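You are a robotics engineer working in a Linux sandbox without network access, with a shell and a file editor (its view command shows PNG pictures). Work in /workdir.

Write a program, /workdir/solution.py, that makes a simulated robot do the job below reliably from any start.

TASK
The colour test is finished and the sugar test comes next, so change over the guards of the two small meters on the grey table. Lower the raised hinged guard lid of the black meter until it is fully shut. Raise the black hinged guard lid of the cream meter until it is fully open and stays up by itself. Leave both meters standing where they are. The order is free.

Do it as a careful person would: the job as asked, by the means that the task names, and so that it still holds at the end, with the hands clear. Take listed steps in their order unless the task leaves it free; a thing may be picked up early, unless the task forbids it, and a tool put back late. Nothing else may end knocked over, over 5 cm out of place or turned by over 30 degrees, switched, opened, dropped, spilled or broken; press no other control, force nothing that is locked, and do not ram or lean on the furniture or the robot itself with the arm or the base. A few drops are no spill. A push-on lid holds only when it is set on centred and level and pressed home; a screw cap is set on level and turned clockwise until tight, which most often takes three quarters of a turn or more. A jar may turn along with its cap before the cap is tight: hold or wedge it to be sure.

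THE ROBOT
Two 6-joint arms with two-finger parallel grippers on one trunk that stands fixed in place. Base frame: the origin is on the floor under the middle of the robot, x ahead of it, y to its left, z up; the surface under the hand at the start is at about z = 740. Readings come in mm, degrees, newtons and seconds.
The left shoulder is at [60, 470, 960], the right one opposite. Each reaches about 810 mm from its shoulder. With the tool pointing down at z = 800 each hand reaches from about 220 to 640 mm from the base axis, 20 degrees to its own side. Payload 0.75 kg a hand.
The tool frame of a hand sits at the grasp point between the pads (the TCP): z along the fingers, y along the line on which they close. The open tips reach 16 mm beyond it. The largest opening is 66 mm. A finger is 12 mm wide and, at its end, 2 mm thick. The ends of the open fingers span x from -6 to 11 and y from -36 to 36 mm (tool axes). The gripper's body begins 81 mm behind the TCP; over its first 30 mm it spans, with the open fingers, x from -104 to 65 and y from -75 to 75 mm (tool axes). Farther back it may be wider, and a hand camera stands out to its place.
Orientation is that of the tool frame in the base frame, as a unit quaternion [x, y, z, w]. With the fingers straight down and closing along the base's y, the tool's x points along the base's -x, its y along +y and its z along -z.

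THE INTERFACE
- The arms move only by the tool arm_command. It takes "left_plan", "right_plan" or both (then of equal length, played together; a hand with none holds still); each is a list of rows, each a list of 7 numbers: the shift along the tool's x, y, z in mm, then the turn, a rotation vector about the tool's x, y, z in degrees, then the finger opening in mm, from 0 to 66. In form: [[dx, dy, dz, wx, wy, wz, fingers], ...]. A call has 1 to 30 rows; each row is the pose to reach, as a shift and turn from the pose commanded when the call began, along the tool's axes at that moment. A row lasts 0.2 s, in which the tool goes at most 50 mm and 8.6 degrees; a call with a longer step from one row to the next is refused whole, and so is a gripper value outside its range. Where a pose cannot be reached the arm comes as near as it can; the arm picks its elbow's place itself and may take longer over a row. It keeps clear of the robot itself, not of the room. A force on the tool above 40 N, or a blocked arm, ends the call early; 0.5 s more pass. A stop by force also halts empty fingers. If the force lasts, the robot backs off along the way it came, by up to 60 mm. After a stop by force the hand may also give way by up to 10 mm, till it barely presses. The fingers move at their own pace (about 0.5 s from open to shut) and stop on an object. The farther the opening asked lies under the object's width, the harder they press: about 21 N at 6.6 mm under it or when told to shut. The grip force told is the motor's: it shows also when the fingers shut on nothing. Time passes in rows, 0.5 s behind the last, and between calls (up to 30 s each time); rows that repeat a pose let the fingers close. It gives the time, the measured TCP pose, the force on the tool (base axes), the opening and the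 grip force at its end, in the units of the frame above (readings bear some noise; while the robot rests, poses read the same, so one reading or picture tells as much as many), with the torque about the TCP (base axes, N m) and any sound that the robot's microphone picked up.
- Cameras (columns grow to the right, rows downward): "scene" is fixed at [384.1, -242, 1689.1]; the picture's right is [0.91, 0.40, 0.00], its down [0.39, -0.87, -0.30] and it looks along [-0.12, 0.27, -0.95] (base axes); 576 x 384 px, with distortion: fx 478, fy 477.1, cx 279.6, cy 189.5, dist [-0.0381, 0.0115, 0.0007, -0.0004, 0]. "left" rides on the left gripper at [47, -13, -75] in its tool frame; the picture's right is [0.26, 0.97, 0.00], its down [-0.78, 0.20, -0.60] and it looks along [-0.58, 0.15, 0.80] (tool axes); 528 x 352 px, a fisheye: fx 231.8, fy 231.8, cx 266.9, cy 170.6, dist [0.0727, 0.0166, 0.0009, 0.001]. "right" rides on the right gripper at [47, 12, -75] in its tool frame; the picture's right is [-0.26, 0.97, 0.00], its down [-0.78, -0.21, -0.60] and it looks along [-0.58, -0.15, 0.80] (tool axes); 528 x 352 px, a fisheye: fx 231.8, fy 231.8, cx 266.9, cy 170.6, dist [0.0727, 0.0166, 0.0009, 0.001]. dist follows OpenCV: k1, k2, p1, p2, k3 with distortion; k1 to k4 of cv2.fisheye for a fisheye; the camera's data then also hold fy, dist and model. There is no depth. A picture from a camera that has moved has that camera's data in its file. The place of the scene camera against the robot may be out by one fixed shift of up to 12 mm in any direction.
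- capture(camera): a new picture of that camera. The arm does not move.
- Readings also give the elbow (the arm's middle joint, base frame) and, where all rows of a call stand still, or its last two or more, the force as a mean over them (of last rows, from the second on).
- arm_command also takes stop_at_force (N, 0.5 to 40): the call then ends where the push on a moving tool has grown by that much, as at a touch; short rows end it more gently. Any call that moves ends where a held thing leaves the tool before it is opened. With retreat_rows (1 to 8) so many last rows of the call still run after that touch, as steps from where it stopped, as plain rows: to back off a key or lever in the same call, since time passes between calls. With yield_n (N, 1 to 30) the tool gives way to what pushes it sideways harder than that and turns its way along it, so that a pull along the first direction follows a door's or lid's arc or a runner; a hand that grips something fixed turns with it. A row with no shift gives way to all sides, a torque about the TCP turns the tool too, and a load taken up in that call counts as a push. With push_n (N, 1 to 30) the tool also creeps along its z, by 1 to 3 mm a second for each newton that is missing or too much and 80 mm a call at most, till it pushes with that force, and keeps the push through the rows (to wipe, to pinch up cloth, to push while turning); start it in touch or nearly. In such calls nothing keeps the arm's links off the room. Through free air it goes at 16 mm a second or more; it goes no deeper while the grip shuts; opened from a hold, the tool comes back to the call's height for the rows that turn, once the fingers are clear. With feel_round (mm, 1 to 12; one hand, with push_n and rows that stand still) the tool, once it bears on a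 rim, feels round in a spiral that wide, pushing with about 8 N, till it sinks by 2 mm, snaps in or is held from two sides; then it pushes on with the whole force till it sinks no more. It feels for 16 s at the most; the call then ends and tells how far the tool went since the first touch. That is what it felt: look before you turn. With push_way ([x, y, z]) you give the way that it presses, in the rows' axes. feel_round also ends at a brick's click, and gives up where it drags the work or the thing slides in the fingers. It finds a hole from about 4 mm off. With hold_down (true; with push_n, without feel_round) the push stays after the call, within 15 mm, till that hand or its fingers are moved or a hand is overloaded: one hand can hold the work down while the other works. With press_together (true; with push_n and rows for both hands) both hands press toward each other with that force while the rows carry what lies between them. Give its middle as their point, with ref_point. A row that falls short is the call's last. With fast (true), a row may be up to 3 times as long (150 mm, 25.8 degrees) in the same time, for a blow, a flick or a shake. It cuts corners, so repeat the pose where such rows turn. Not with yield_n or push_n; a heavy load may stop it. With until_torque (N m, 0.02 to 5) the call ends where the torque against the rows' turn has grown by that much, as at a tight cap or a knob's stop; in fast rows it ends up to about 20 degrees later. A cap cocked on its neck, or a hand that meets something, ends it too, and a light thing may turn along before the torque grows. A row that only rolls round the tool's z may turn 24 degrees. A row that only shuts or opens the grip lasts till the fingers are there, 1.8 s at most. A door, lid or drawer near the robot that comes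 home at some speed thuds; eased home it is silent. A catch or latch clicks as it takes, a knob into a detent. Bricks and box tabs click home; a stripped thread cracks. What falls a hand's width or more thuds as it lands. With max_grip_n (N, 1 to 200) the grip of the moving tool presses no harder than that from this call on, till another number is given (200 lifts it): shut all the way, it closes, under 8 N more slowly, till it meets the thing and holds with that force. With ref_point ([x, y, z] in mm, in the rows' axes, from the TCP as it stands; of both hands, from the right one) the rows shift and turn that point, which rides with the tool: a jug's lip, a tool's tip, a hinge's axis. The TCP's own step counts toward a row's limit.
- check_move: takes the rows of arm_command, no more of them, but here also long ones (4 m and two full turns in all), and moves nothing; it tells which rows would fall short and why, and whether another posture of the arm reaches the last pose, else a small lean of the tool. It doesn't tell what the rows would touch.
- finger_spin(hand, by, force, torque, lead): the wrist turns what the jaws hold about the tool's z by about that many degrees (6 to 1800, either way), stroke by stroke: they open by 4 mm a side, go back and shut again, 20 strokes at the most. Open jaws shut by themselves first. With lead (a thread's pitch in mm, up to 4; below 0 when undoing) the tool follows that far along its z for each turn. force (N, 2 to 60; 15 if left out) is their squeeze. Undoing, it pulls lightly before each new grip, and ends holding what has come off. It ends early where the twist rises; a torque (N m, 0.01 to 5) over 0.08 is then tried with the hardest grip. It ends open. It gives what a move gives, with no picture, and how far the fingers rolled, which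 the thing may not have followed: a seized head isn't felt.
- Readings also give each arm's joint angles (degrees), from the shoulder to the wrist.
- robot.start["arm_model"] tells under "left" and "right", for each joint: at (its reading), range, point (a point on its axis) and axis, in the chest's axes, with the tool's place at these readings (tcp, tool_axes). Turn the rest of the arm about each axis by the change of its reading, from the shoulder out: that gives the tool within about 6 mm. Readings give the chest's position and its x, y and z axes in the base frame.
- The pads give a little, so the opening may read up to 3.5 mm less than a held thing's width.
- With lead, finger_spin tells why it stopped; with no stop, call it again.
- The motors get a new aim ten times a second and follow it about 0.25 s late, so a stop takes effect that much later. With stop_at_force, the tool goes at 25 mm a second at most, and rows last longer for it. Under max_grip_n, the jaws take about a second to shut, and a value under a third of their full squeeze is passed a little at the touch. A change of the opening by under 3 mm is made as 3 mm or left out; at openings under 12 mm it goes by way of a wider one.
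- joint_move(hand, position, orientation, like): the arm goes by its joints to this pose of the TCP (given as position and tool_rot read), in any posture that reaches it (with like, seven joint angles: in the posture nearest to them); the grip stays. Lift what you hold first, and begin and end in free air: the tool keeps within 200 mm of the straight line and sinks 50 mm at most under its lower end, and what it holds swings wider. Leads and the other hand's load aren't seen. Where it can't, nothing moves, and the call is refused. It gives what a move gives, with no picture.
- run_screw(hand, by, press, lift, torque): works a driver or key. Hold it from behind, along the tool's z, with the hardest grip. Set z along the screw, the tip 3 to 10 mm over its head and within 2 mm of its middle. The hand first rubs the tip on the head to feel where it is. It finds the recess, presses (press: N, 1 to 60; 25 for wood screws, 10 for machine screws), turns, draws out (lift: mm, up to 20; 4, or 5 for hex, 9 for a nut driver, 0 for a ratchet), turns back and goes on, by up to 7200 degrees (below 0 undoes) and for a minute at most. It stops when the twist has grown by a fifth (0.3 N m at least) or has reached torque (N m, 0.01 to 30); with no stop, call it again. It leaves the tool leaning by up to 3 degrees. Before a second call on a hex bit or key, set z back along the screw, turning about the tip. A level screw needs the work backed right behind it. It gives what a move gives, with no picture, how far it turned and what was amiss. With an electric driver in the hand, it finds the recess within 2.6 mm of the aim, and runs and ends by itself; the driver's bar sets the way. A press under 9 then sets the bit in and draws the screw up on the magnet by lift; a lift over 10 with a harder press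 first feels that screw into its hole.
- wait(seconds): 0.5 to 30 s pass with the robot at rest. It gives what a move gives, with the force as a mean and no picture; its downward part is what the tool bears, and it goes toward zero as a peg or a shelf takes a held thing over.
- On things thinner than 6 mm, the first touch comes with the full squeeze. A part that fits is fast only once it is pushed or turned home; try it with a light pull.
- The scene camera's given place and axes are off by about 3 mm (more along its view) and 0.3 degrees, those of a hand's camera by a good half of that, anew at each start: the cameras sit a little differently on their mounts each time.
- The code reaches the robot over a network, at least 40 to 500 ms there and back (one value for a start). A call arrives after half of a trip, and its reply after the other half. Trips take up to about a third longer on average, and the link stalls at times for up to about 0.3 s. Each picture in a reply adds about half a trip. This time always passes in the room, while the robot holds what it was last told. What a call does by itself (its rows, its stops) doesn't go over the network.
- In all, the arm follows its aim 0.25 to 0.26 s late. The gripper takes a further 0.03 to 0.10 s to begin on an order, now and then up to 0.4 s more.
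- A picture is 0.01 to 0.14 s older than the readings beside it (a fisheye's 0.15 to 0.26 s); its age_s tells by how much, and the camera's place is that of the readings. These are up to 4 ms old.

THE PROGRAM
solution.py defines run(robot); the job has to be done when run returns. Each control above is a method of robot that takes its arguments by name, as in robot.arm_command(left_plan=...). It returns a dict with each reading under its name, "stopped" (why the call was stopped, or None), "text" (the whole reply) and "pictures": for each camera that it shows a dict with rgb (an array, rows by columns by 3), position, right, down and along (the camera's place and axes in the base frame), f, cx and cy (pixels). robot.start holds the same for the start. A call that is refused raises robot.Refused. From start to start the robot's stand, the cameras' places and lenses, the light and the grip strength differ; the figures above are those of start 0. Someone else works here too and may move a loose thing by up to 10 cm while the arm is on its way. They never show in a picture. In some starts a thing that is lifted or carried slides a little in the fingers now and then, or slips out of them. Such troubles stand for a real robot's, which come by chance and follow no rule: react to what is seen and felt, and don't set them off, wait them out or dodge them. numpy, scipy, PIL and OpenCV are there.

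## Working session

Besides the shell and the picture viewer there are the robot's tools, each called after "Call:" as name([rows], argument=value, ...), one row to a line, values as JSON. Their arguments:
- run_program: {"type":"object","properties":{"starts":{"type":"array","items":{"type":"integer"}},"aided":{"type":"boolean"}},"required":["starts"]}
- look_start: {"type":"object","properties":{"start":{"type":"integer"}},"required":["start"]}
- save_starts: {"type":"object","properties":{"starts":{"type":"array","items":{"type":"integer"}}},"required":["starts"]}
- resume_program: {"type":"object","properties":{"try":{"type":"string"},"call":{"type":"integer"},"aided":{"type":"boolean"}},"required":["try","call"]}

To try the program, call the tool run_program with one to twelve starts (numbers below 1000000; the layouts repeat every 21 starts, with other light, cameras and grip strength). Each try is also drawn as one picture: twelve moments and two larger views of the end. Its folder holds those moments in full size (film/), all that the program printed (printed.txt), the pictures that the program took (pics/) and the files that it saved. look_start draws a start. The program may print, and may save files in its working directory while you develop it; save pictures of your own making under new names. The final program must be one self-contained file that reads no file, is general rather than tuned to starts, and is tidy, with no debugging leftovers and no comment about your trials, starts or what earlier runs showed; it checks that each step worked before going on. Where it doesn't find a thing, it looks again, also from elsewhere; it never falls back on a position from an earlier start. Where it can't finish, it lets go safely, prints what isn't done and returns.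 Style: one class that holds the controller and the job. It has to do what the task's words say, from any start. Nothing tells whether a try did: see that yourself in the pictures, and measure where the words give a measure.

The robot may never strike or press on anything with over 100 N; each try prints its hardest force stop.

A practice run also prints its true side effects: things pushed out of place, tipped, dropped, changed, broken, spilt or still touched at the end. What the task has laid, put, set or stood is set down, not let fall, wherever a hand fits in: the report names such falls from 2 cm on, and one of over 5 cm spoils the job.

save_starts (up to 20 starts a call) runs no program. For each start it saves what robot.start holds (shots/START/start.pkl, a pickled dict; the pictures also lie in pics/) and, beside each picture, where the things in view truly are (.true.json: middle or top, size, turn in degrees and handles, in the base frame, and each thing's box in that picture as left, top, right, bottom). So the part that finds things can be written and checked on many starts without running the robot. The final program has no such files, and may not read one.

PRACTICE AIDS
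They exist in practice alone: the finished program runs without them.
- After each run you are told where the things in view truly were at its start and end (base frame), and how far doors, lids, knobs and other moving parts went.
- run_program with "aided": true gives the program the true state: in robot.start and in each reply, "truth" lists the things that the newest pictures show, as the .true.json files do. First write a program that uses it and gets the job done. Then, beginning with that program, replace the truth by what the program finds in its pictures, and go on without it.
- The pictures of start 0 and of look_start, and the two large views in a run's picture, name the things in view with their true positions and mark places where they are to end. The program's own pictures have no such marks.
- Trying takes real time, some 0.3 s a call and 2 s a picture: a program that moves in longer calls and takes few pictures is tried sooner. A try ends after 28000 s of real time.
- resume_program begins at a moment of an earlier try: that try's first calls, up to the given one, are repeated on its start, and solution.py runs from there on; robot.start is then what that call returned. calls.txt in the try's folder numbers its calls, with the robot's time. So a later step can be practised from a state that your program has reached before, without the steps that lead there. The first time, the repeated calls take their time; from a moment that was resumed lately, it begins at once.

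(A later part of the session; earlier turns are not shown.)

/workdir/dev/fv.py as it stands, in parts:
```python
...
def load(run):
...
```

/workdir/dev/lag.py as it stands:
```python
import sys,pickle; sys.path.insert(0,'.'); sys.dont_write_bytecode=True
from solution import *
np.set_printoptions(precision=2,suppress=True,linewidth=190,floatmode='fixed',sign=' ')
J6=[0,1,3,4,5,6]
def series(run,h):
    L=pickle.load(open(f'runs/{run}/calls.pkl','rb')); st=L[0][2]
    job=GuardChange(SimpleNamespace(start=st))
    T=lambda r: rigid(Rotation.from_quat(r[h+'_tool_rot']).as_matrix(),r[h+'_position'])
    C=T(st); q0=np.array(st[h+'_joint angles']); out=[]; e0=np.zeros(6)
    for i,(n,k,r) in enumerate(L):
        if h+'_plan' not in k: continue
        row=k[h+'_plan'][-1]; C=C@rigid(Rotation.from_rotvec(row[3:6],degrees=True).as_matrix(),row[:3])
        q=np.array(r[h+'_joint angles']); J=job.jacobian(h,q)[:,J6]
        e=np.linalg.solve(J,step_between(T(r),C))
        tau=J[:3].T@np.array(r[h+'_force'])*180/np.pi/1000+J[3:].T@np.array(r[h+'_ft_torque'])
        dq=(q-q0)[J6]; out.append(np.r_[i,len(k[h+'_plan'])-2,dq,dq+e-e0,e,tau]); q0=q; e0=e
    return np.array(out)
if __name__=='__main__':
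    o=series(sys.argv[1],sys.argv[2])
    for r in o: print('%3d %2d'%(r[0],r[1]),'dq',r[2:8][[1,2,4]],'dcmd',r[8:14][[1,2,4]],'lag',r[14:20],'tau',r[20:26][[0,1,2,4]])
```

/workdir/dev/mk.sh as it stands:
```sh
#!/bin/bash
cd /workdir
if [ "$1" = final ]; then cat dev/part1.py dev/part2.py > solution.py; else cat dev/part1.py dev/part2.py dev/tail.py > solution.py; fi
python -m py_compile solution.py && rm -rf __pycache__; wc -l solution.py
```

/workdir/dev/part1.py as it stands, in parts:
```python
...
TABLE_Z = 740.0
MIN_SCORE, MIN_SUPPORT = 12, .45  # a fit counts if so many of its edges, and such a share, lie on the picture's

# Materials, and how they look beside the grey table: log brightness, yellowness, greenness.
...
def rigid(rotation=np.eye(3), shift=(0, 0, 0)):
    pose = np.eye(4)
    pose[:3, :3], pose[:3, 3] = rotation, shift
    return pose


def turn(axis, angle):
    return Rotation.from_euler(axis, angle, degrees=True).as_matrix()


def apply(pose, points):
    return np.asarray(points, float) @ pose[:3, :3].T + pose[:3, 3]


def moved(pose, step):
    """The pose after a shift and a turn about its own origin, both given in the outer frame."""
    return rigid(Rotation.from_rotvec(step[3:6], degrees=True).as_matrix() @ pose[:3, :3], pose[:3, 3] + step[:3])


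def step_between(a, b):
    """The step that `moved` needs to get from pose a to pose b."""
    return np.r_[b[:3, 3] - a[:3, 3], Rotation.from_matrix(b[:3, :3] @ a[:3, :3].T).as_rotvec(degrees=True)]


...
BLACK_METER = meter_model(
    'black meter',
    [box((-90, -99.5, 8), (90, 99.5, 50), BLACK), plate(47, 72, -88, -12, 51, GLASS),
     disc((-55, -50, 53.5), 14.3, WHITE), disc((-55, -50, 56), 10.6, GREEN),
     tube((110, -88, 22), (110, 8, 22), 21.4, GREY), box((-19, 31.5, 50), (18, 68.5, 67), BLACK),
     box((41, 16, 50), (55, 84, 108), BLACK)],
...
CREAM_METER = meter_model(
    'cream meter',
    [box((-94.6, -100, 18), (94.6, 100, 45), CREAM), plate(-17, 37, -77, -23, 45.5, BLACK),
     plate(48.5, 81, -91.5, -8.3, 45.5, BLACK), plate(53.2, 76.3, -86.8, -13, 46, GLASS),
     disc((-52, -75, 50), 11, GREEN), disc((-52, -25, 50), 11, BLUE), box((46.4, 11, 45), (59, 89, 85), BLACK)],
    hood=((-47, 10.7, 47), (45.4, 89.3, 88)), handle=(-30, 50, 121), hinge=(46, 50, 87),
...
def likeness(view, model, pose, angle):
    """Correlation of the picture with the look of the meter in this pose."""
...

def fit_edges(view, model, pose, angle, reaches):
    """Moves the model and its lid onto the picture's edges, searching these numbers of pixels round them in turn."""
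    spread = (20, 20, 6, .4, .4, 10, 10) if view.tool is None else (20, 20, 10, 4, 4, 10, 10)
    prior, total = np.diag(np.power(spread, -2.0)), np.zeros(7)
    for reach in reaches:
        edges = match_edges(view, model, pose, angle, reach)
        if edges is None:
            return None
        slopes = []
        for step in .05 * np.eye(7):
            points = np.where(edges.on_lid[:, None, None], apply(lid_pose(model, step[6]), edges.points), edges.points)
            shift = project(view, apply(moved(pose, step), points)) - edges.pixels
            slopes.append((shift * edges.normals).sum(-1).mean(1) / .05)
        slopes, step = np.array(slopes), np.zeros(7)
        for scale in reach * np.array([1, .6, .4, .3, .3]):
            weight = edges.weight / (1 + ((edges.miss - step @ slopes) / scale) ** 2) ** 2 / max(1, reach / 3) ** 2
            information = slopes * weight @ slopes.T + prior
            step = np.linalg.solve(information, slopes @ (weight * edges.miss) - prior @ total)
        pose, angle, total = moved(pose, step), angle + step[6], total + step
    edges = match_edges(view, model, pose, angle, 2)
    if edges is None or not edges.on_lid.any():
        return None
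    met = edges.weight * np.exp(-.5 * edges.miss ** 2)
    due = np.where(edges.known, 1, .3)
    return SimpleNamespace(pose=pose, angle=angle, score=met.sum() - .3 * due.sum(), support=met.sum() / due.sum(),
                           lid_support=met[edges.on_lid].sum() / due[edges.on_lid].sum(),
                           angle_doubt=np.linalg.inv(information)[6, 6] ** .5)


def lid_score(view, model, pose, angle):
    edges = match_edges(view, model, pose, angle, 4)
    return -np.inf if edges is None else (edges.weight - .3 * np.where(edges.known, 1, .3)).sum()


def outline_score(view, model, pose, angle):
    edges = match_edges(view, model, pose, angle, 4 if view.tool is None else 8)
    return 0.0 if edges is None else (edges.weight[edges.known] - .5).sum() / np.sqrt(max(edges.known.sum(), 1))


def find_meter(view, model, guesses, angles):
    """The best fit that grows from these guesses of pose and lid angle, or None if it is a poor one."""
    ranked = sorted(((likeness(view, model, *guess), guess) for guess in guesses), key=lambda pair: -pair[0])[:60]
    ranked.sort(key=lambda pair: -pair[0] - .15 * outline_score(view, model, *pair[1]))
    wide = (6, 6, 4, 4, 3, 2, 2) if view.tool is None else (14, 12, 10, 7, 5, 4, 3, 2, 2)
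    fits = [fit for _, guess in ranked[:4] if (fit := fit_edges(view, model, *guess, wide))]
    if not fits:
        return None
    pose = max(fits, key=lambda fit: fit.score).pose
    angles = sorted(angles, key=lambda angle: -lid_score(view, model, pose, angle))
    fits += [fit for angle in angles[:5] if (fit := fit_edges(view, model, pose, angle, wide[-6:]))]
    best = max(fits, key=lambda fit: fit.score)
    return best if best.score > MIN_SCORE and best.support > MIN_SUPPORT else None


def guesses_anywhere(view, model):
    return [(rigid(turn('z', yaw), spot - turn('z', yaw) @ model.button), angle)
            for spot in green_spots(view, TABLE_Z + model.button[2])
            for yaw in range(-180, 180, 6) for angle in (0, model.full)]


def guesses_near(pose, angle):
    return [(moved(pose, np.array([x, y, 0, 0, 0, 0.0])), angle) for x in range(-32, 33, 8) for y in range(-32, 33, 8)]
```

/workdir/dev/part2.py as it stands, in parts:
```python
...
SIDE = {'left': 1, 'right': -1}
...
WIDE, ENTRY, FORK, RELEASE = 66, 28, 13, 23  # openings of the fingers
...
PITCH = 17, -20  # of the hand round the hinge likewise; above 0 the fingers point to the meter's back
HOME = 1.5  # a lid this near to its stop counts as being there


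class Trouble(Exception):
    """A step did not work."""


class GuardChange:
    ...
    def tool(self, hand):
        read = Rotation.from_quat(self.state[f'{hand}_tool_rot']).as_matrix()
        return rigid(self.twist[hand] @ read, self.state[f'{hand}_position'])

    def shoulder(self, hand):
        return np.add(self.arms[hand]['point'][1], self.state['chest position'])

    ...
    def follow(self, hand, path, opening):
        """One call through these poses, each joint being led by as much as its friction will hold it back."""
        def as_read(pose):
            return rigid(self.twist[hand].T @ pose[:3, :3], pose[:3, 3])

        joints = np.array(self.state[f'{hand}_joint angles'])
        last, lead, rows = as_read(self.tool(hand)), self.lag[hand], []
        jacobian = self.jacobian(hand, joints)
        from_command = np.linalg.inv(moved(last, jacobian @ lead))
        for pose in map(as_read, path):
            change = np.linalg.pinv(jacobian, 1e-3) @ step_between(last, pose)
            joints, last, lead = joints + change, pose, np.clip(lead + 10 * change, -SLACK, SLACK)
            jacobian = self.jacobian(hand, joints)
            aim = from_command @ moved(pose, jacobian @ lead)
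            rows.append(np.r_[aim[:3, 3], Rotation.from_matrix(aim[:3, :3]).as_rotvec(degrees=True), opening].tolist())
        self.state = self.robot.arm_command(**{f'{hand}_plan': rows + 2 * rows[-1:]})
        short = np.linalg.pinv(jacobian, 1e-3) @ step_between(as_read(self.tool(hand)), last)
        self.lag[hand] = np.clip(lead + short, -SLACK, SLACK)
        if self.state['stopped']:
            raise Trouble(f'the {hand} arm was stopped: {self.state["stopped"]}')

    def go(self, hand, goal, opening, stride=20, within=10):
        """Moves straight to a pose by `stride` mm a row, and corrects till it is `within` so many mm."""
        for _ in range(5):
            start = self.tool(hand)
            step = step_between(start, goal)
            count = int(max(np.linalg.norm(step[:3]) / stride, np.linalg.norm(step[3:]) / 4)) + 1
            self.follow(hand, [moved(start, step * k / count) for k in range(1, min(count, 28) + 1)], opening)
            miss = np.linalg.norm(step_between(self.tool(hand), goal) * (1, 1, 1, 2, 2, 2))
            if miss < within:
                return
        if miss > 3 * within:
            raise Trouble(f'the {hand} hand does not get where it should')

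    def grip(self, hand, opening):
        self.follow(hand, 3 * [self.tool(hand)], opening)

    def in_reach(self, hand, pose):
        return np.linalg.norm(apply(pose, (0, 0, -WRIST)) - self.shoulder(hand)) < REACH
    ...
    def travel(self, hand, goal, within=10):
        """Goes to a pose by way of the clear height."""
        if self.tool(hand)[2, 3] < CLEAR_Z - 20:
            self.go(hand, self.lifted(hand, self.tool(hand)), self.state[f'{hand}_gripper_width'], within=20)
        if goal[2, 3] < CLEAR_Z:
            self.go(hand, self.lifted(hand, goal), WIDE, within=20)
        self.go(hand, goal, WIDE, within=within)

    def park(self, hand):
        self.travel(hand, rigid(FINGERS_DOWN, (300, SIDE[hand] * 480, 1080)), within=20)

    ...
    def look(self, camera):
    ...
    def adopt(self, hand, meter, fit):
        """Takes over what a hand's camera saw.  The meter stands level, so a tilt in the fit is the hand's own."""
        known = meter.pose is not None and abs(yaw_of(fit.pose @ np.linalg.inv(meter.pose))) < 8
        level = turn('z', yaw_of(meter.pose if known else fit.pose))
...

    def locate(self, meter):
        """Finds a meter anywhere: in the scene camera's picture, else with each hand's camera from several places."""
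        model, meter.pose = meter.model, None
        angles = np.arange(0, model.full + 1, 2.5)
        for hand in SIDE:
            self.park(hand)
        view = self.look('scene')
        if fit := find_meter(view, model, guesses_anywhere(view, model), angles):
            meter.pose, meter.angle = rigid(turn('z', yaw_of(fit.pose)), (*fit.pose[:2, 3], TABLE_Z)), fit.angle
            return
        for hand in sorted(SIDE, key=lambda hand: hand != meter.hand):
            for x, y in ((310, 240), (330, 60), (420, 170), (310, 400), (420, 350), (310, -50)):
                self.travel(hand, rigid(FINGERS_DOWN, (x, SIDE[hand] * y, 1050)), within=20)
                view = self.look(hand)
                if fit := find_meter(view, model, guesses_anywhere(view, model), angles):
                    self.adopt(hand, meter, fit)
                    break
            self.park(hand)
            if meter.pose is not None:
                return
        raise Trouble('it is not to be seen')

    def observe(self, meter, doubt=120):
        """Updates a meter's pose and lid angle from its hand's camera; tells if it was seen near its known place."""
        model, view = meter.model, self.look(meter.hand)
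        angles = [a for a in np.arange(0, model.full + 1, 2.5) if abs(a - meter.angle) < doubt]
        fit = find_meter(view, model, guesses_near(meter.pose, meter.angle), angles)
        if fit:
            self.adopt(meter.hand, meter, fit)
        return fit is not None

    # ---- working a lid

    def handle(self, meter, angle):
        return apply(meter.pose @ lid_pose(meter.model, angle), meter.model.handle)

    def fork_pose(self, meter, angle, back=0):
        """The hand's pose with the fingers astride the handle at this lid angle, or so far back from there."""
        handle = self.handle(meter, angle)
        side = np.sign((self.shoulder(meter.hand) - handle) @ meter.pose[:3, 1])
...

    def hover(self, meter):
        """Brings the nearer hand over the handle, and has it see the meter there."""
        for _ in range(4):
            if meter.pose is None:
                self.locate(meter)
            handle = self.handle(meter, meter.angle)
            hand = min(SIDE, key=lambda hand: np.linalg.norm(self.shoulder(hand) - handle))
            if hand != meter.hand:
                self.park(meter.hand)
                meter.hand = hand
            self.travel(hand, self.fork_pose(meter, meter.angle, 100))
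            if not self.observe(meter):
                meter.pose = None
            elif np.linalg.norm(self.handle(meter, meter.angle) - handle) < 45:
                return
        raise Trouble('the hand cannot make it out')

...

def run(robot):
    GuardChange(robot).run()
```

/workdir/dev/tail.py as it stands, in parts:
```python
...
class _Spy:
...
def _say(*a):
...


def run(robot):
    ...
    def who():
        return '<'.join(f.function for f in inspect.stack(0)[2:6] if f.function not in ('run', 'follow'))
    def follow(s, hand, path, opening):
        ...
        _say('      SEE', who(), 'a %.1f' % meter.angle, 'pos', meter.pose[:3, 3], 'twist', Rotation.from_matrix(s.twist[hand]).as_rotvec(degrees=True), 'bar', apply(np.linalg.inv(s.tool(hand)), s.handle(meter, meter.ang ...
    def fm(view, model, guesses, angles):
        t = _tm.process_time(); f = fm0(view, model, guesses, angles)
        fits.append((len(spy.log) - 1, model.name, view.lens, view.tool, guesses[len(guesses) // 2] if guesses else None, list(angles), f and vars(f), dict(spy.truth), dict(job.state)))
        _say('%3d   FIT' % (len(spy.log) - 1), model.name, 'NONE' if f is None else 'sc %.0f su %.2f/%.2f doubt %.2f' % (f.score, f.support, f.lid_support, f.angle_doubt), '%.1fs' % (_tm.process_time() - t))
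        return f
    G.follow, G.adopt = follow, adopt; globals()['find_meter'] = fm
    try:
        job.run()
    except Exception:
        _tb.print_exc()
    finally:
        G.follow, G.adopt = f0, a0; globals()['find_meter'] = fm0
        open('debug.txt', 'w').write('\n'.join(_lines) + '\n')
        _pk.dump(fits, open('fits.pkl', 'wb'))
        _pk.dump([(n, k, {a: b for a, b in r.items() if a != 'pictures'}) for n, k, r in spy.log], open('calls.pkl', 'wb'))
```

View /workdir/dev/z.png

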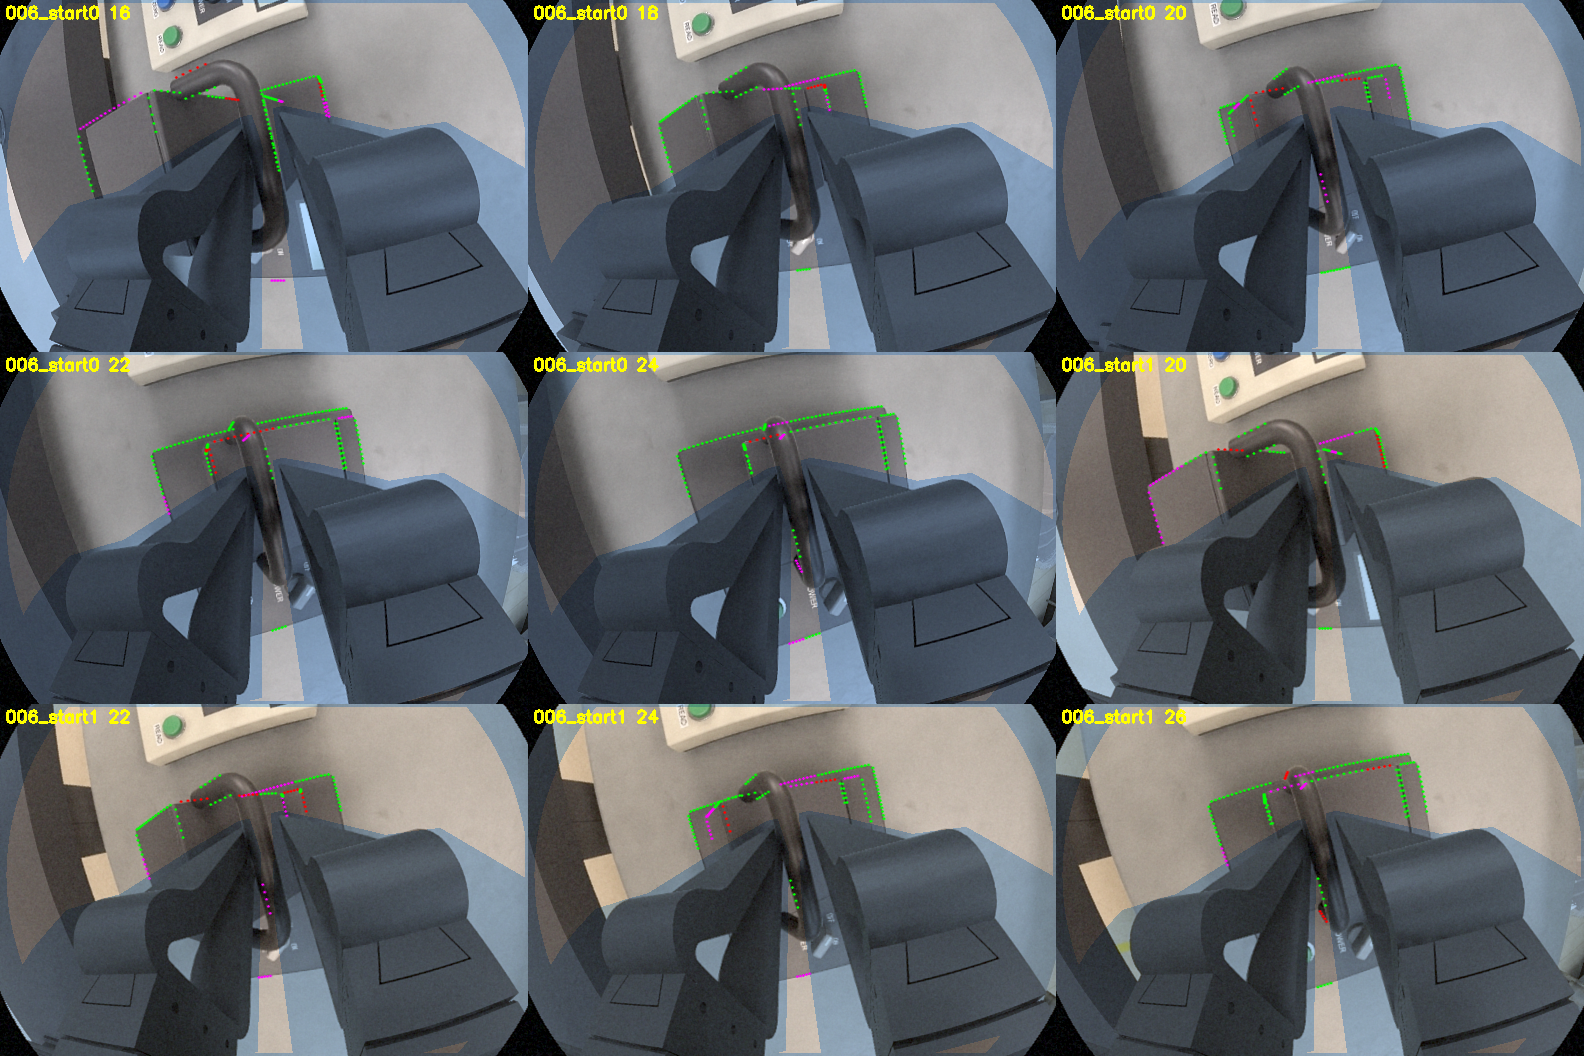

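```bash
cd /workdir; cat runs/006_start1/debug.txt | cut -c1-200 | sed 's/<set_lid//' | sed -n 28,42p; python dev/lag.py 006_start1 right | sed -n 14,22p; python - <<'E'
import pickle
L=pickle.load(open('/workdir/runs/006_start1/calls.pkl','rb'))
print(L[27][2]['text'])
import numpy as np
np.set_printoptions(precision=1,suppress=True)
print(np.array(L[27][1]['right_plan']))
E
```

```text
 26   FIT black meter NONE 0.6s
!! arm_command thud None
 27  59.3 r swing 14 to [ 400.6 -146.5  871.7] err [ 1.   0.8  5.9  0.4 -1.1 -0.8] F 7 w 13.1 1.0 J [ 43  16   0 109   1  30 127]
 28   FIT black meter sc 12 su 0.78/0.84 doubt 0.68 0.7s
      SEE observe<swing a 0.3 pos [ 431.8 -194.3  734.9] twist [ 3.8  1.5 -3.1] bar [1.  4.9 1.2] TRUE a -0.0 at [451.0, -200.0] yaw 0
 29  62.1 r grip<let_go 3 to [ 401.6 -145.7  877.6] err [-1.8  0.1 -1.4 -0.1  0.4  0.2] F 6 w 23.4 0.1 J [ 44  16   0 109   1  30 127]
 30  63.5 r go<let_go 2 to [ 397.5 -148.3  883.4] err [-2.3 -0.2 -0.7  0.1 -0.1  0.6] F 14 w 23.4 0.0 J [ 44  15   0 110   1  31 126]
 31  65.2 r go<let_go 3 to [ 394.6 -151.6  892.3] err [-1.4  0.6 -0.   0.2  0.2  0.2] F 10 w 23.4 0.0 J [ 43  13   0 110   2  32 126]
 32  67.1 r go<let_go 4 to [ 390.6 -156.3  904.9] err [-1.3 -2.2  0.1 -0.2  0.  -0.1] F 16 w 23.4 0.0 J [ 43  11   0 111   1  34 126]
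 33  68.6 r go 2 to [ 389.7 -165.8  934.1] err [-1.  -1.6  1.3  0.  -0.2  0. ] F 10 w 65.6 0.0 J [ 42   7   0 109   3  40 122]
 34   FIT black meter sc 35 su 0.80/0.73 doubt 0.69 1.0s
      SEE observe a 0.2 pos [ 431.3 -196.9  734.6] twist [ 3.3  1.5 -3.2] bar [-1.1 -0.2 63.4] TRUE a -0.0 at [450.0, -200.0] yaw 0
 35  72.0 r go<travel<park 6 to [ 388.7 -167.4 1040. ] err [ 0.  -1.2  5.   0.  -0.5 -0.2] F 8 w 65.6 0.2 J [ 42   1   0  95   2  59 124]
 36  77.7 r go<travel<park 23 to [ 300. -480. 1080.] err [-4.3 -1.4  2.1  1.1 -0.9 -0.2] F 11 w 65.6 0.1 J [ -1 -25   0 110  -2  92  -4]
 37  78.9 l go<travel<park<locate 1 to [ 300.  480. 1080.] err [ 0.4 -1.3 -8.  -0.1  1.5  0. ] F 7 w 65.9 0.1 J [ -2 -21   0 109   0  94  -2]
 18  3 dq [ 0.00  0.00  0.10] dcmd [-0.02  0.02  0.12] lag [ 0.14 -0.03  0.16 -0.53 -0.04  0.07] tau [ 1.95  1.99  4.91  4.30]
 19 11 dq [-11.40  16.10  -9.20] dcmd [-13.84  17.41 -10.33] lag [ 0.28 -2.47  1.47 -0.54 -1.17 -0.27] tau [-2.40 -1.07 -6.40 -5.10]
 21 11 dq [-12.00  18.30 -14.80] dcmd [-11.49  17.56 -14.22] lag [ 0.22 -1.95  0.73 -0.41 -0.59  0.45] tau [-1.30  0.02 -5.36 -3.81]
 23 11 dq [ -8.00  14.80 -14.70] dcmd [ -7.55  14.56 -14.46] lag [ 0.14 -1.50  0.49 -0.54 -0.35  0.57] tau [-1.16 -0.25 -5.26 -3.12]
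 25 10 dq [ -3.20  10.10 -12.70] dcmd [ -3.14  10.34 -13.04] lag [ 0.17 -1.44  0.73 -0.50 -0.69  0.63] tau [-0.79  0.15 -4.68 -2.55]
 27 14 dq [-0.40  3.30 -5.20] dcmd [ 1.50  3.21 -4.80] lag [ 0.09  0.45  0.64  0.53 -0.29 -0.87] tau [-1.13 -2.58 -2.41 -0.54]
 29  3 dq [ 0.10  0.10  0.20] dcmd [ 0.03  0.01  0.00] lag [ 0.02  0.38  0.55  0.13 -0.48 -0.48] tau [-0.51 -0.92  0.72  0.40]
 30  2 dq [-1.60  0.90  0.50] dcmd [-3.31  0.74  1.17] lag [-0.08 -1.33  0.40 -0.07  0.19 -0.07] tau [-0.48  1.00 -3.23 -2.33]
 31  3 dq [-1.50  0.00  1.60] dcmd [-1.68 -0.64  1.61] lag [-0.10 -1.51 -0.24 -0.75  0.20  0.57] tau [ 0.22  4.17  2.75  0.33]
t: 59.3
left_position: [297.1, 481.9, 1085.9]
left_tool_rot: [0.0, 1.0, -0.009, 0.008]
left_force: [2.0, -0.4, 0.3]
left_mean force: [1.92, 0.36, 0.04]
left_ft_torque: [0.0, -0.01, 0.0]
left_gripper_width: 65.9
left_finger_force: 0.1
left_joint angles: [-3.8, -23.4, 0.0, 108.3, 1.0, 94.2, -3.7]
left_elbow: [-3.9, 466.2, 1259.1]
right_position: [401.6, -145.7, 877.6]
right_tool_rot: [0.655, 0.725, 0.215, 0.014]
right_force: [3.4, 0.0, 5.9]
right_mean force: [3.57, 0.45, 5.39]
right_ft_torque: [-0.22, 0.35, -0.03]
right_gripper_width: 13.1
right_finger_force: 1.0
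right_joint angles: [43.3, 16.3, 0.0, 108.8, 0.9, 30.0, 126.8]
right_elbow: [162.9, -373.2, 1230.8]
right joints allow a turn about the tool's z of: [50.0, -300.0]
chest position: [0.0, -0.0, 960.0]
chest axes: [[1.0, 0.0, 0.0], [0.0, 1.0, 0.0], [0.0, 0.0, 1.0]]
heard: thud
[[ -6.3  -7.   14.6   1.6  -0.9   0.3  13. ]
 [ -4.1  -7.3  12.3   1.   -0.8   0.   13. ]
 [ -3.1  -6.7  10.2   0.4  -0.6  -0.1  13. ]
 [ -2.2  -6.3   8.4  -0.1  -0.5  -0.2  13. ]
 [ -1.4  -6.    6.9  -0.5  -0.4  -0.3  13. ]
 [ -0.8  -5.8   5.6  -1.   -0.3  -0.4  13. ]
 [ -0.2  -5.7   4.6  -1.4  -0.2  -0.5  13. ]
 [ -0.3  -6.2   5.   -1.6  -0.2  -0.5  13. ]
 [ -0.4  -6.9   5.7  -1.9  -0.3  -0.6  13. ]
 [ -0.6  -7.6   6.4  -2.1  -0.3  -0.7  13. ]
 [ -1.   -8.6   7.7  -2.2  -0.4  -0.8  13. ]
 [ -2.7 -10.8  11.6  -1.8  -0.7  -0.8  13. ]
 [ -4.3 -13.2  15.7  -1.4  -1.   -0.7  13. ]
 [ -6.1 -15.6  20.   -1.   -1.3  -0.7  13. ]
 [ -6.1 -15.6  20.   -1.   -1.3  -0.7  13. ]
 [ -6.1 -15.6  20.   -1.   -1.3  -0.7  13. ]]
```

```bash
cd /workdir; python - <<'E'
s=open('dev/part1.py').read()
s=s.replace("MIN_SCORE, MIN_SUPPORT = 12, .45  # a fit counts if so many of its edges, and such a share, lie on the picture's\n","")
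s=s.replace('''def fit_edges(view, model, pose, angle, reaches):
    """Moves the model and its lid onto the picture's edges, searching these numbers of pixels round them in turn."""
    spread = (20, 20, 6, .4, .4, 10, 10) if view.tool is None else (20, 20, 10, 4, 4, 10, 10)
''','''def fit_edges(view, model, pose, angle, reaches, spread):
    """Moves the model and its lid onto the picture's edges, searching `reaches` pixels round them in turn.

    spread: how far the guess may be out in its shift, its turn and its lid angle.
    """
''')
old=s[s.index("def find_meter("):s.index("def guesses_anywhere")]
new='''def best_fit(fits, least_score):
    """The best of these fits, provided that enough of its edges lie on the picture's."""
    best = max(filter(None, fits), key=lambda fit: fit.score, default=None)
    return best if best and best.score > least_score and best.support > .45 else None


def find_meter(view, model, guesses):
    """The fit that grows from the likeliest of these guesses of pose and lid angle, or None."""
    if view.tool is None:
        reaches, spread = (6, 6, 4, 4, 3, 2, 2), (20, 20, 6, .4, .4, 10, 10)
    else:
        reaches, spread = (14, 12, 10, 7, 5, 4, 3, 2, 2), (20, 20, 10, 4, 4, 10, 10)
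    ranked = sorted(((likeness(view, model, *guess), guess) for guess in guesses), key=lambda pair: -pair[0])[:60]
    ranked.sort(key=lambda pair: -pair[0] - .15 * outline_score(view, model, *pair[1]))
    rough = best_fit([fit_edges(view, model, *guess, reaches, spread) for _, guess in ranked[:4]], 0)
    if rough is None:
        return None
    angles = sorted(np.arange(0, model.full + 1, 2.5), key=lambda angle: -lid_score(view, model, rough.pose, angle))
    return best_fit([rough] + [fit_edges(view, model, rough.pose, a, reaches[-6:], spread) for a in angles[:5]], 12)


def track_meter(view, model, pose, angle):
    """The fit close to a good guess, for a view in which the fingers hide much of the meter, or None."""
    return best_fit([fit_edges(view, model, pose, angle + change, (8, 6, 4, 3, 2, 2), (3, 3, 3, .7, .7, 1, 8))
                     for change in (-6, -3, 0, 3, 6)], 3)


'''
s=s.replace(old,new)
open('dev/part1.py','w').write(s)

s=open('dev/part2.py').read()
s=s.replace('''HOME = 1.5  # a lid this near to its stop counts as being there


class Trouble(Exception):
    """A step did not work."""
''','''FAR, NEAR = 105, 70  # how far back from the handle the hand stands to look
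HOME = 1.2  # a lid this near to its stop counts as being there
''').replace('raise Trouble','raise RuntimeError')
old=s[s.index("    def go(self"):s.index("    def grip(self")]
s=s.replace(old,'''    def go(self, hand, goal, opening, stride=20, within=10):
        """Moves straight to a pose by `stride` mm a row, and corrects till it is `within` so many mm.

        A miss along the line on which the fingers close counts in full, one in the other directions less.
        """
        for _ in range(5):
            start = self.tool(hand)
            step = step_between(start, goal)
            count = int(max(np.linalg.norm(step[:3]) / stride, np.linalg.norm(step[3:]) / 4)) + 1
            self.follow(hand, [moved(start, step * k / count) for k in range(1, min(count, 28) + 1)], opening)
            miss = np.linalg.norm(step_between(np.eye(4), np.linalg.inv(goal) @ self.tool(hand)) * (.4, 1, .5, 1, 1, 1))
            if miss < within:
                return
        if miss > 2 * within:
            raise RuntimeError(f'the {hand} hand does not get where it should')

''')
s=s.replace("        angles = np.arange(0, model.full + 1, 2.5)\n","").replace("guesses_anywhere(view, model), angles)","guesses_anywhere(view, model))")
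old=s[s.index("    def observe(self"):s.index("    # ---- working a lid")]
s=s.replace(old,'''    def observe(self, meter):
        """Updates a meter from its hand's camera.  Gives how far its handle is from where it was thought to be."""
        handle = self.handle(meter, meter.angle)
        fit = find_meter(self.look(meter.hand), meter.model, guesses_near(meter.pose, meter.angle))
        if fit is None:
            return np.inf
        self.adopt(meter.hand, meter, fit)
        return np.linalg.norm(self.handle(meter, meter.angle) - handle)

''')
old=s[s.index("    def hover(self"):s.index("def run(robot)")]
s=s.replace(old,'''    def approach(self, meter):
        """Brings the nearer hand close over the handle, and has it see the meter twice on the way."""
        for _ in range(4):
            if meter.pose is None:
                self.locate(meter)
            handle = self.handle(meter, meter.angle)
            hand = min(SIDE, key=lambda hand: np.linalg.norm(self.shoulder(hand) - handle))
            if hand != meter.hand:
                self.park(meter.hand)
                meter.hand = hand
            self.travel(hand, self.fork_pose(meter, meter.angle, FAR))
            surprise = self.observe(meter)
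            if surprise < 40:
                self.go(hand, self.fork_pose(meter, meter.angle, NEAR), WIDE, stride=10, within=5)
                surprise = self.observe(meter)
                if surprise < 12:
                    return
            if surprise == np.inf:
                meter.pose = None
        raise RuntimeError('the hand cannot make it out')

    def take_handle(self, meter):
        hand = meter.hand
        self.grip(hand, ENTRY)
        self.go(hand, self.fork_pose(meter, meter.angle, 32), ENTRY, stride=6, within=2.5)
        self.go(hand, self.fork_pose(meter, meter.angle), ENTRY, stride=4, within=2.5)
        self.grip(hand, FORK)

    def handle_offset(self, meter):
        """Looks if the handle is between the fingers.  Gives how far it is off their middle, or None if unseen."""
        fit = track_meter(self.look(meter.hand), meter.model, meter.pose, meter.angle)
        if fit is None:
            return None
        self.adopt(meter.hand, meter, fit)
        _, across, ahead = apply(np.linalg.inv(self.tool(meter.hand)), self.handle(meter, meter.angle))
        if abs(across) > 10 or ahead > 15:
            raise RuntimeError('the handle is not between the fingers')
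        return across

    def swing(self, meter):
        """Leads the lid to its stop in stages, looking before each how far it has come, and eases it home."""
        hand, way = meter.hand, 1 if meter.goal else -1
        offset, pushes = 0, 0
        for _ in range(10):
            offset = self.handle_offset(meter) or offset
            left = way * (meter.goal - meter.angle)
            if pushes and left < HOME or pushes == 2:
                return
            pushes += left < 16
            sweep, pace = (left + 3, .7) if pushes else (min(left - 10, 27), 2.5)
            angles = meter.angle + way * np.linspace(0, sweep, int(sweep / pace) + 2)
            arc = [self.fork_pose(meter, angle) @ rigid(shift=(0, -offset, 0)) for angle in angles]
            stray = step_between(arc[0], self.tool(hand))
            self.follow(hand, [moved(pose, stray * (1 - k / (len(arc) - 1))) for k, pose in enumerate(arc)][1:], FORK)
            meter.angle = np.clip(angles[-1], 0, meter.model.full)
        raise RuntimeError('its lid does not come to its stop')

    def let_go(self, hand):
        """Opens the fingers a little, draws them straight back, and opens them wide once they are clear of the lid."""
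        self.grip(hand, RELEASE)
        pose = self.tool(hand)
        for back in (8, 20, 40, NEAR):
            self.go(hand, pose @ rigid(shift=(0, 0, -back)), RELEASE, stride=5, within=4)
        self.grip(hand, WIDE)

    def set_lid(self, meter):
        """One attempt to bring a lid to its goal.  Tells if it is seen to stay there with the hand clear."""
        self.approach(meter)
        if abs(meter.angle - meter.goal) > HOME:
            try:
                self.take_handle(meter)
                self.swing(meter)
            finally:
                self.let_go(meter.hand)
            if self.observe(meter) == np.inf:
                return False
        return abs(meter.angle - meter.goal) <= HOME

    def run(self):
        meters = [SimpleNamespace(model=BLACK_METER, goal=0, hand='right', pose=None, angle=None),
                  SimpleNamespace(model=CREAM_METER, goal=CREAM_METER.full, hand='left', pose=None, angle=None)]
        for meter in meters:
            for _ in range(4):
                try:
                    if self.set_lid(meter):
                        print(f'{meter.model.name}: lid at {meter.angle:.1f} degrees')
                        break
                    print('again', meter.angle)
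                except (RuntimeError, self.robot.Refused) as trouble:
                    print(f'{meter.model.name} trouble: {trouble}')
            self.park(meter.hand)


''')
open('dev/part2.py','w').write(s)

s=open('dev/tail.py').read()
old=s[s.index("    def fm(view"):s.index("    try:\n        job.run()")]
s=s.replace(old,'''    tm0 = track_meter
    def note(kind, view, model, guess, f, t):
        fits.append((len(spy.log) - 1, model.name, view.lens, view.tool, guess, kind, f and vars(f), dict(spy.truth), dict(job.state)))
        _say('%3d   FIT' % (len(spy.log) - 1), kind, model.name, 'NONE' if f is None else 'sc %.0f su %.2f/%.2f doubt %.2f' % (f.score, f.support, f.lid_support, f.angle_doubt), '%.1fs' % (_tm.process_time() - t))
        return f
    def fm(view, model, guesses):
        t = _tm.process_time()
        return note('find:' + who(), view, model, guesses[len(guesses) // 2] if guesses else None, fm0(view, model, guesses), t)
    def tm(view, model, pose, angle):
        t = _tm.process_time()
        return note('track', view, model, (pose, angle), tm0(view, model, pose, angle), t)
    G.follow, G.adopt = follow, adopt; globals()['find_meter'] = fm; globals()['track_meter'] = tm
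''').replace("globals()['find_meter'] = fm0","globals()['find_meter'] = fm0; globals()['track_meter'] = tm0").replace("('run', 'follow')","('run', 'follow', 'set_lid')")
open('dev/tail.py','w').write(s)
E
dev/mk.sh
```

```text
685 solution.py
```

Call:
run_program(starts=[1,2,3,4,5,7], aided=true)

```text
start 1: the program ran to its end; ended at 145 s after 71 calls; force stops 0; side effects: none; picture: runs/007_start1/film.png
truly, at the start (base frame, mm): colour meter lid middle [480.0, -150.0, 903.0], turned to 115.0 degrees (shut 0.0, open 115.0); refractometer lid middle [418.0, 120.0, 820.0], turned to -0.0 degrees (shut 0.0, open 110.0); refractometer zero button middle [378.0, 45.0, 788.0], slid to -0.0 (shut 0.0, open 4.0); refractometer power switch middle [440.0, 20.0, 798.0], turned to 0.0 degrees (shut 0.0, open 90.0); refractometer read button middle [378.0, -5.0, 788.0], slid to -0.0 (shut 0.0, open 4.0); refractometer middle [430.0, 70.0, 783.0], turned -90.0 degrees; colour meter read button middle [375.0, -250.0, 793.0], slid to -0.0 (shut 0.0, open 4.0); colour meter power switch middle [433.0, -250.0, 803.0], turned to 0.0 degrees (shut 0.0, open 90.0); colour meter middle [451.0, -200.0, 794.0], turned -90.0 degrees
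truly, at the end (base frame, mm): colour meter lid middle [420.0, -150.0, 836.0], turned to -0.0 degrees (shut 0.0, open 115.0); refractometer lid middle [492.0, 120.0, 884.0], turned to 110.0 degrees (shut 0.0, open 110.0); colour meter read button middle [375.0, -250.0, 793.0], slid to -0.0 (shut 0.0, open 4.0); colour meter power switch middle [433.0, -250.0, 803.0], turned to 0.0 degrees (shut 0.0, open 90.0); colour meter middle [451.0, -200.0, 794.0], turned -90.0 degrees
truly, parts that move: colour meter lid turns from 0 (shut) to 115 (open) degrees: 115 at the start, -0 to 115 on the way, -0 at the end; refractometer lid turns from 0 (shut) to 110 (open) degrees: -0 at the start, -0 to 110 on the way, 110 at the end; refractometer zero button slides from 0 (shut) to 4 (open) mm: -0 at the start, -0 to -0 on the way, -0 at the end; refractometer power switch turns from 0 (shut) to 90 (open) degrees: 0 at the start, 0 to 0 on the way, 0 at the end; refractometer read button slides from 0 (shut) to 4 (open) mm: -0 at the start, -0 to -0 on the way, -0 at the end; colour meter read button slides from 0 (shut) to 4 (open) mm: -0 at the start, -0 to -0 on the way, -0 at the end; colour meter power switch turns from 0 (shut) to 90 (open) degrees: 0 at the start, 0 to 0 on the way, 0 at the end
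black meter: lid at 0.4 degrees
cream meter: lid at 110.0 degrees

start 2: the program ran to its end; ended at 176 s after 82 calls; force stops 0; side effects: none; picture: runs/007_start2/film.png
truly, at the start (base frame, mm): colour meter lid middle [430.0, -150.0, 903.0], turned to 115.0 degrees (shut 0.0, open 115.0); refractometer lid middle [368.0, 120.0, 820.0], turned to -0.0 degrees (shut 0.0, open 110.0); colour meter read button middle [325.0, -250.0, 793.0], slid to -0.0 (shut 0.0, open 4.0); colour meter power switch middle [383.0, -250.0, 803.0], turned to 0.0 degrees (shut 0.0, open 90.0); colour meter middle [401.0, -200.0, 794.0], turned -90.0 degrees; refractometer zero button middle [328.0, 45.0, 788.0], slid to -0.0 (shut 0.0, open 4.0); refractometer read button middle [328.0, -5.0, 788.0], slid to -0.0 (shut 0.0, open 4.0); refractometer power switch middle [390.0, 20.0, 798.0], turned to 0.0 degrees (shut 0.0, open 90.0); refractometer middle [380.0, 70.0, 783.0], turned -90.0 degrees
truly, at the end (base frame, mm): colour meter lid middle [363.0, -150.0, 836.0], turned to -0.0 degrees (shut 0.0, open 115.0); refractometer lid middle [440.0, 120.0, 884.0], turned to 110.0 degrees (shut 0.0, open 110.0); colour meter read button middle [323.0, -251.0, 793.0], slid to -0.0 (shut 0.0, open 4.0); colour meter power switch middle [381.0, -249.0, 803.0], turned to 0.0 degrees (shut 0.0, open 90.0); colour meter middle [397.0, -199.0, 794.0], turned -88.0 degrees
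truly, parts that move: colour meter lid turns from 0 (shut) to 115 (open) degrees: 115 at the start, -0 to 115 on the way, -0 at the end; refractometer lid turns from 0 (shut) to 110 (open) degrees: -0 at the start, -0 to 110 on the way, 110 at the end; colour meter read button slides from 0 (shut) to 4 (open) mm: -0 at the start, -0 to -0 on the way, -0 at the end; colour meter power switch turns from 0 (shut) to 90 (open) degrees: 0 at the start, 0 to 0 on the way, 0 at the end; refractometer zero button slides from 0 (shut) to 4 (open) mm: -0 at the start, -0 to -0 on the way, -0 at the end; refractometer read button slides from 0 (shut) to 4 (open) mm: -0 at the start, -0 to -0 on the way, -0 at the end; refractometer power switch turns from 0 (shut) to 90 (open) degrees: 0 at the start, 0 to 0 on the way, 0 at the end
black meter: lid at 0.3 degrees
cream meter: lid at 110.2 degrees

start 3: the program ran to its end; ended at 158 s after 77 calls; force stops 0; side effects: none; picture: runs/007_start3/film.png
truly, at the start (base frame, mm): colour meter lid middle [430.0, -200.0, 903.0], turned to 115.0 degrees (shut 0.0, open 115.0); refractometer lid middle [368.0, 70.0, 820.0], turned to -0.0 degrees (shut 0.0, open 110.0); colour meter power switch middle [383.0, -300.0, 803.0], turned to 0.0 degrees (shut 0.0, open 90.0); colour meter read button middle [325.0, -300.0, 793.0], slid to -0.0 (shut 0.0, open 4.0); colour meter middle [401.0, -250.0, 794.0], turned -90.0 degrees; refractometer zero button middle [328.0, -5.0, 788.0], slid to -0.0 (shut 0.0, open 4.0); refractometer power switch middle [390.0, -30.0, 798.0], turned to 0.0 degrees (shut 0.0, open 90.0); refractometer middle [380.0, 20.0, 783.0], turned -90.0 degrees; refractometer read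 button middle [328.0, -55.0, 788.0], slid to -0.0 (shut 0.0, open 4.0)
truly, at the end (base frame, mm): colour meter lid middle [369.0, -200.0, 836.0], turned to -0.0 degrees (shut 0.0, open 115.0); refractometer lid middle [440.0, 70.0, 884.0], turned to 110.0 degrees (shut 0.0, open 110.0); colour meter power switch middle [383.0, -300.0, 803.0], turned to 0.0 degrees (shut 0.0, open 90.0); colour meter read button middle [325.0, -300.0, 793.0], slid to -0.0 (shut 0.0, open 4.0); colour meter middle [401.0, -250.0, 794.0], turned -90.0 degrees
truly, parts that move: colour meter lid turns from 0 (shut) to 115 (open) degrees: 115 at the start, -0 to 115 on the way, -0 at the end; refractometer lid turns from 0 (shut) to 110 (open) degrees: -0 at the start, -0 to 110 on the way, 110 at the end; colour meter power switch turns from 0 (shut) to 90 (open) degrees: 0 at the start, 0 to 0 on the way, 0 at the end; colour meter read button slides from 0 (shut) to 4 (open) mm: -0 at the start, -0 to -0 on the way, -0 at the end; refractometer zero button slides from 0 (shut) to 4 (open) mm: -0 at the start, -0 to -0 on the way, -0 at the end; refractometer power switch turns from 0 (shut) to 90 (open) degrees: 0 at the start, 0 to 0 on the way, 0 at the end; refractometer read button slides from 0 (shut) to 4 (open) mm: -0 at the start, -0 to -0 on the way, -0 at the end
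again 1.2519238889840636
black meter: lid at -0.1 degrees
cream meter: lid at 109.5 degrees

start 4: the program ran to its end; ended at 146 s after 78 calls; force stops 0; side effects: none; picture: runs/007_start4/film.png
truly, at the start (base frame, mm): colour meter lid middle [480.0, -150.0, 903.0], turned to 115.0 degrees (shut 0.0, open 115.0); refractometer lid middle [418.0, 120.0, 820.0], turned to -0.0 degrees (shut 0.0, open 110.0); colour meter power switch middle [433.0, -250.0, 803.0], turned to 0.0 degrees (shut 0.0, open 90.0); colour meter read button middle [375.0, -250.0, 793.0], slid to -0.0 (shut 0.0, open 4.0); colour meter middle [451.0, -200.0, 794.0], turned -90.0 degrees; refractometer zero button middle [378.0, 45.0, 788.0], slid to -0.0 (shut 0.0, open 4.0); refractometer power switch middle [440.0, 20.0, 798.0], turned to 0.0 degrees (shut 0.0, open 90.0); refractometer read button middle [378.0, -5.0, 788.0], slid to -0.0 (shut 0.0, open 4.0); refractometer middle [430.0, 70.0, 783.0], turned -90.0 degrees
truly, at the end (base frame, mm): colour meter lid middle [419.0, -150.0, 836.0], turned to -0.0 degrees (shut 0.0, open 115.0); refractometer lid middle [491.0, 121.0, 884.0], turned to 110.0 degrees (shut 0.0, open 110.0); colour meter read button middle [375.0, -250.0, 793.0], slid to -0.0 (shut 0.0, open 4.0); colour meter power switch middle [433.0, -250.0, 803.0], turned to 0.0 degrees (shut 0.0, open 90.0); colour meter middle [451.0, -200.0, 794.0], turned -90.0 degrees
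truly, parts that move: colour meter lid turns from 0 (shut) to 115 (open) degrees: 115 at the start, -0 to 115 on the way, -0 at the end; refractometer lid turns from 0 (shut) to 110 (open) degrees: -0 at the start, -0 to 110 on the way, 110 at the end; colour meter power switch turns from 0 (shut) to 90 (open) degrees: 0 at the start, 0 to 0 on the way, 0 at the end; colour meter read button slides from 0 (shut) to 4 (open) mm: -0 at the start, -0 to -0 on the way, -0 at the end; refractometer zero button slides from 0 (shut) to 4 (open) mm: -0 at the start, -0 to -0 on the way, -0 at the end; refractometer power switch turns from 0 (shut) to 90 (open) degrees: 0 at the start, 0 to 0 on the way, 0 at the end; refractometer read button slides from 0 (shut) to 4 (open) mm: -0 at the start, -0 to -0 on the way, -0 at the end
again 1.6543011995553303
black meter: lid at 0.0 degrees
cream meter: lid at 109.3 degrees

start 5: the program ran to its end; ended at 139 s after 67 calls; force stops 0; side effects: none; picture: runs/007_start5/film.png
truly, at the start (base frame, mm): colour meter lid middle [430.0, -150.0, 903.0], turned to 115.0 degrees (shut 0.0, open 115.0); refractometer lid middle [368.0, 120.0, 820.0], turned to -0.0 degrees (shut 0.0, open 110.0); refractometer zero button middle [328.0, 45.0, 788.0], slid to -0.0 (shut 0.0, open 4.0); refractometer read button middle [328.0, -5.0, 788.0], slid to -0.0 (shut 0.0, open 4.0); refractometer power switch middle [390.0, 20.0, 798.0], turned to 0.0 degrees (shut 0.0, open 90.0); refractometer middle [380.0, 70.0, 783.0], turned -90.0 degrees; colour meter power switch middle [383.0, -250.0, 803.0], turned to 0.0 degrees (shut 0.0, open 90.0); colour meter read button middle [325.0, -250.0, 793.0], slid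 to -0.0 (shut 0.0, open 4.0); colour meter middle [401.0, -200.0, 794.0], turned -90.0 degrees
truly, at the end (base frame, mm): colour meter lid middle [369.0, -150.0, 836.0], turned to -0.0 degrees (shut 0.0, open 115.0); refractometer lid middle [440.0, 120.0, 884.0], turned to 110.0 degrees (shut 0.0, open 110.0); colour meter power switch middle [383.0, -250.0, 803.0], turned to 0.0 degrees (shut 0.0, open 90.0); colour meter read button middle [325.0, -250.0, 793.0], slid to -0.0 (shut 0.0, open 4.0); colour meter middle [401.0, -200.0, 794.0], turned -90.0 degrees
truly, parts that move: colour meter lid turns from 0 (shut) to 115 (open) degrees: 115 at the start, -0 to 115 on the way, -0 at the end; refractometer lid turns from 0 (shut) to 110 (open) degrees: -0 at the start, -0 to 110 on the way, 110 at the end; refractometer zero button slides from 0 (shut) to 4 (open) mm: -0 at the start, -0 to -0 on the way, -0 at the end; refractometer read button slides from 0 (shut) to 4 (open) mm: -0 at the start, -0 to -0 on the way, -0 at the end; refractometer power switch turns from 0 (shut) to 90 (open) degrees: 0 at the start, 0 to 0 on the way, 0 at the end; colour meter power switch turns from 0 (shut) to 90 (open) degrees: 0 at the start, 0 to 0 on the way, 0 at the end; colour meter read button slides from 0 (shut) to 4 (open) mm: -0 at the start, -0 to -0 on the way, -0 at the end
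black meter: lid at 0.4 degrees
cream meter: lid at 109.7 degrees

start 7: the program ran to its end; ended at 133 s after 73 calls; force stops 0; side effects: none; picture: runs/007_start7/film.png
truly, at the start (base frame, mm): colour meter lid middle [480.0, -150.0, 903.0], turned to 115.0 degrees (shut 0.0, open 115.0); refractometer lid middle [418.0, 120.0, 820.0], turned to -0.0 degrees (shut 0.0, open 110.0); refractometer zero button middle [378.0, 45.0, 788.0], slid to -0.0 (shut 0.0, open 4.0); refractometer power switch middle [440.0, 20.0, 798.0], turned to 0.0 degrees (shut 0.0, open 90.0); refractometer read button middle [378.0, -5.0, 788.0], slid to -0.0 (shut 0.0, open 4.0); refractometer middle [430.0, 70.0, 783.0], turned -90.0 degrees; colour meter middle [451.0, -200.0, 794.0], turned -90.0 degrees; colour meter read button middle [375.0, -250.0, 793.0], slid to -0.0 (shut 0.0, open 4.0); colour meter power switch middle [433.0, -250.0, 803.0], turned to 0.0 degrees (shut 0.0, open 90.0)
truly, at the end (base frame, mm): colour meter lid middle [419.0, -150.0, 836.0], turned to -0.0 degrees (shut 0.0, open 115.0); refractometer lid middle [490.0, 121.0, 884.0], turned to 110.0 degrees (shut 0.0, open 110.0); refractometer power switch middle [441.0, 21.0, 798.0], turned to 0.0 degrees (shut 0.0, open 90.0); refractometer middle [431.0, 70.0, 783.0], turned -90.0 degrees; refractometer zero button middle [379.0, 45.0, 788.0], slid to -0.0 (shut 0.0, open 4.0); refractometer read button middle [379.0, -5.0, 788.0], slid to -0.0 (shut 0.0, open 4.0); colour meter read button middle [375.0, -250.0, 793.0], slid to -0.0 (shut 0.0, open 4.0); colour meter power switch middle [433.0, -250.0, 803.0], turned to 0.0 degrees (shut 0.0, open 90.0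); deli cup middle [718.0, 472.0, 778.0], turned 0.0 degrees; colour meter middle [451.0, -200.0, 794.0], turned -90.0 degrees
truly, parts that move: colour meter lid turns from 0 (shut) to 115 (open) degrees: 115 at the start, -0 to 115 on the way, -0 at the end; refractometer lid turns from 0 (shut) to 110 (open) degrees: -0 at the start, -0 to 110 on the way, 110 at the end; refractometer zero button slides from 0 (shut) to 4 (open) mm: -0 at the start, -0 to -0 on the way, -0 at the end; refractometer power switch turns from 0 (shut) to 90 (open) degrees: 0 at the start, 0 to 0 on the way, 0 at the end; refractometer read button slides from 0 (shut) to 4 (open) mm: -0 at the start, -0 to -0 on the way, -0 at the end; colour meter read button slides from 0 (shut) to 4 (open) mm: -0 at the start, -0 to -0 on the way, -0 at the end; colour meter power switch turns from 0 (shut) to 90 (open) degrees: 0 at the start, 0 to 0 on the way, 0 at the end
black meter: lid at 0.3 degrees
cream meter: lid at 109.6 degrees
Traceback (most recent call last):
  File "solution.py", line 678, in run
    job.run()
    ~~~~~~~^^
  File "solution.py", line 611, in run
    self.park(meter.hand)
    ~~~~~~~~~^^^^^^^^^^^^
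  File "solution.py", line 453, in park
    self.travel(hand, rigid(FINGERS_DOWN, (300, SIDE[hand] * 480, 1080)), within=20)
    ~~~~~~~~~~~^^^^^^^^^^^^^^^^^^^^^^^^^^^^^^^^^^^^^^^^^^^^^^^^^^^^^^^^^^^^^^^^^^^^^
  File "solution.py", line 447, in travel
    self.go(hand, self.lifted(hand, self.tool(hand)), self.state[f'{hand}_gripper_width'], within=20)
    ~~~~~~~^^^^^^^^^^^^^^^^^^^^^^^^^^^^^^^^^^^^^^^^^^^^^^^^^^^^^^^^^^^^^^^^^^^^^^^^^^^^^^^^^^^^^^^^^^
  File "solution.py", line 424, in go
    self.follow(hand, [moved(start, step * k / count) for k in range(1, min(count, 28) + 1)], opening)
    ~~~~~~~~~~~^^^^^^^^^^^^^^^^^^^^^^^^^^^^^^^^^^^^^^^^^^^^^^^^^^^^^^^^^^^^^^^^^^^^^^^^^^^^^^^^^^^^^^^
  File "solution.py", line 653, in follow
    f0(s, hand, path, opening)
    ~~^^^^^^^^^^^^^^^^^^^^^^^^
  File "solution.py", line 409, in follow
    self.state = self.robot.arm_command(**{f'{hand}_plan': rows + 2 * rows[-1:]})
                 ~~~~~~~~~~~~~~~~~~~~~~^^^^^^^^^^^^^^^^^^^^^^^^^^^^^^^^^^^^^^^^^^
  File "solution.py", line 628, in call
    r = getattr(s._r, name)(**k)
Refused: 66.1 is not a number from 0 to 66
```

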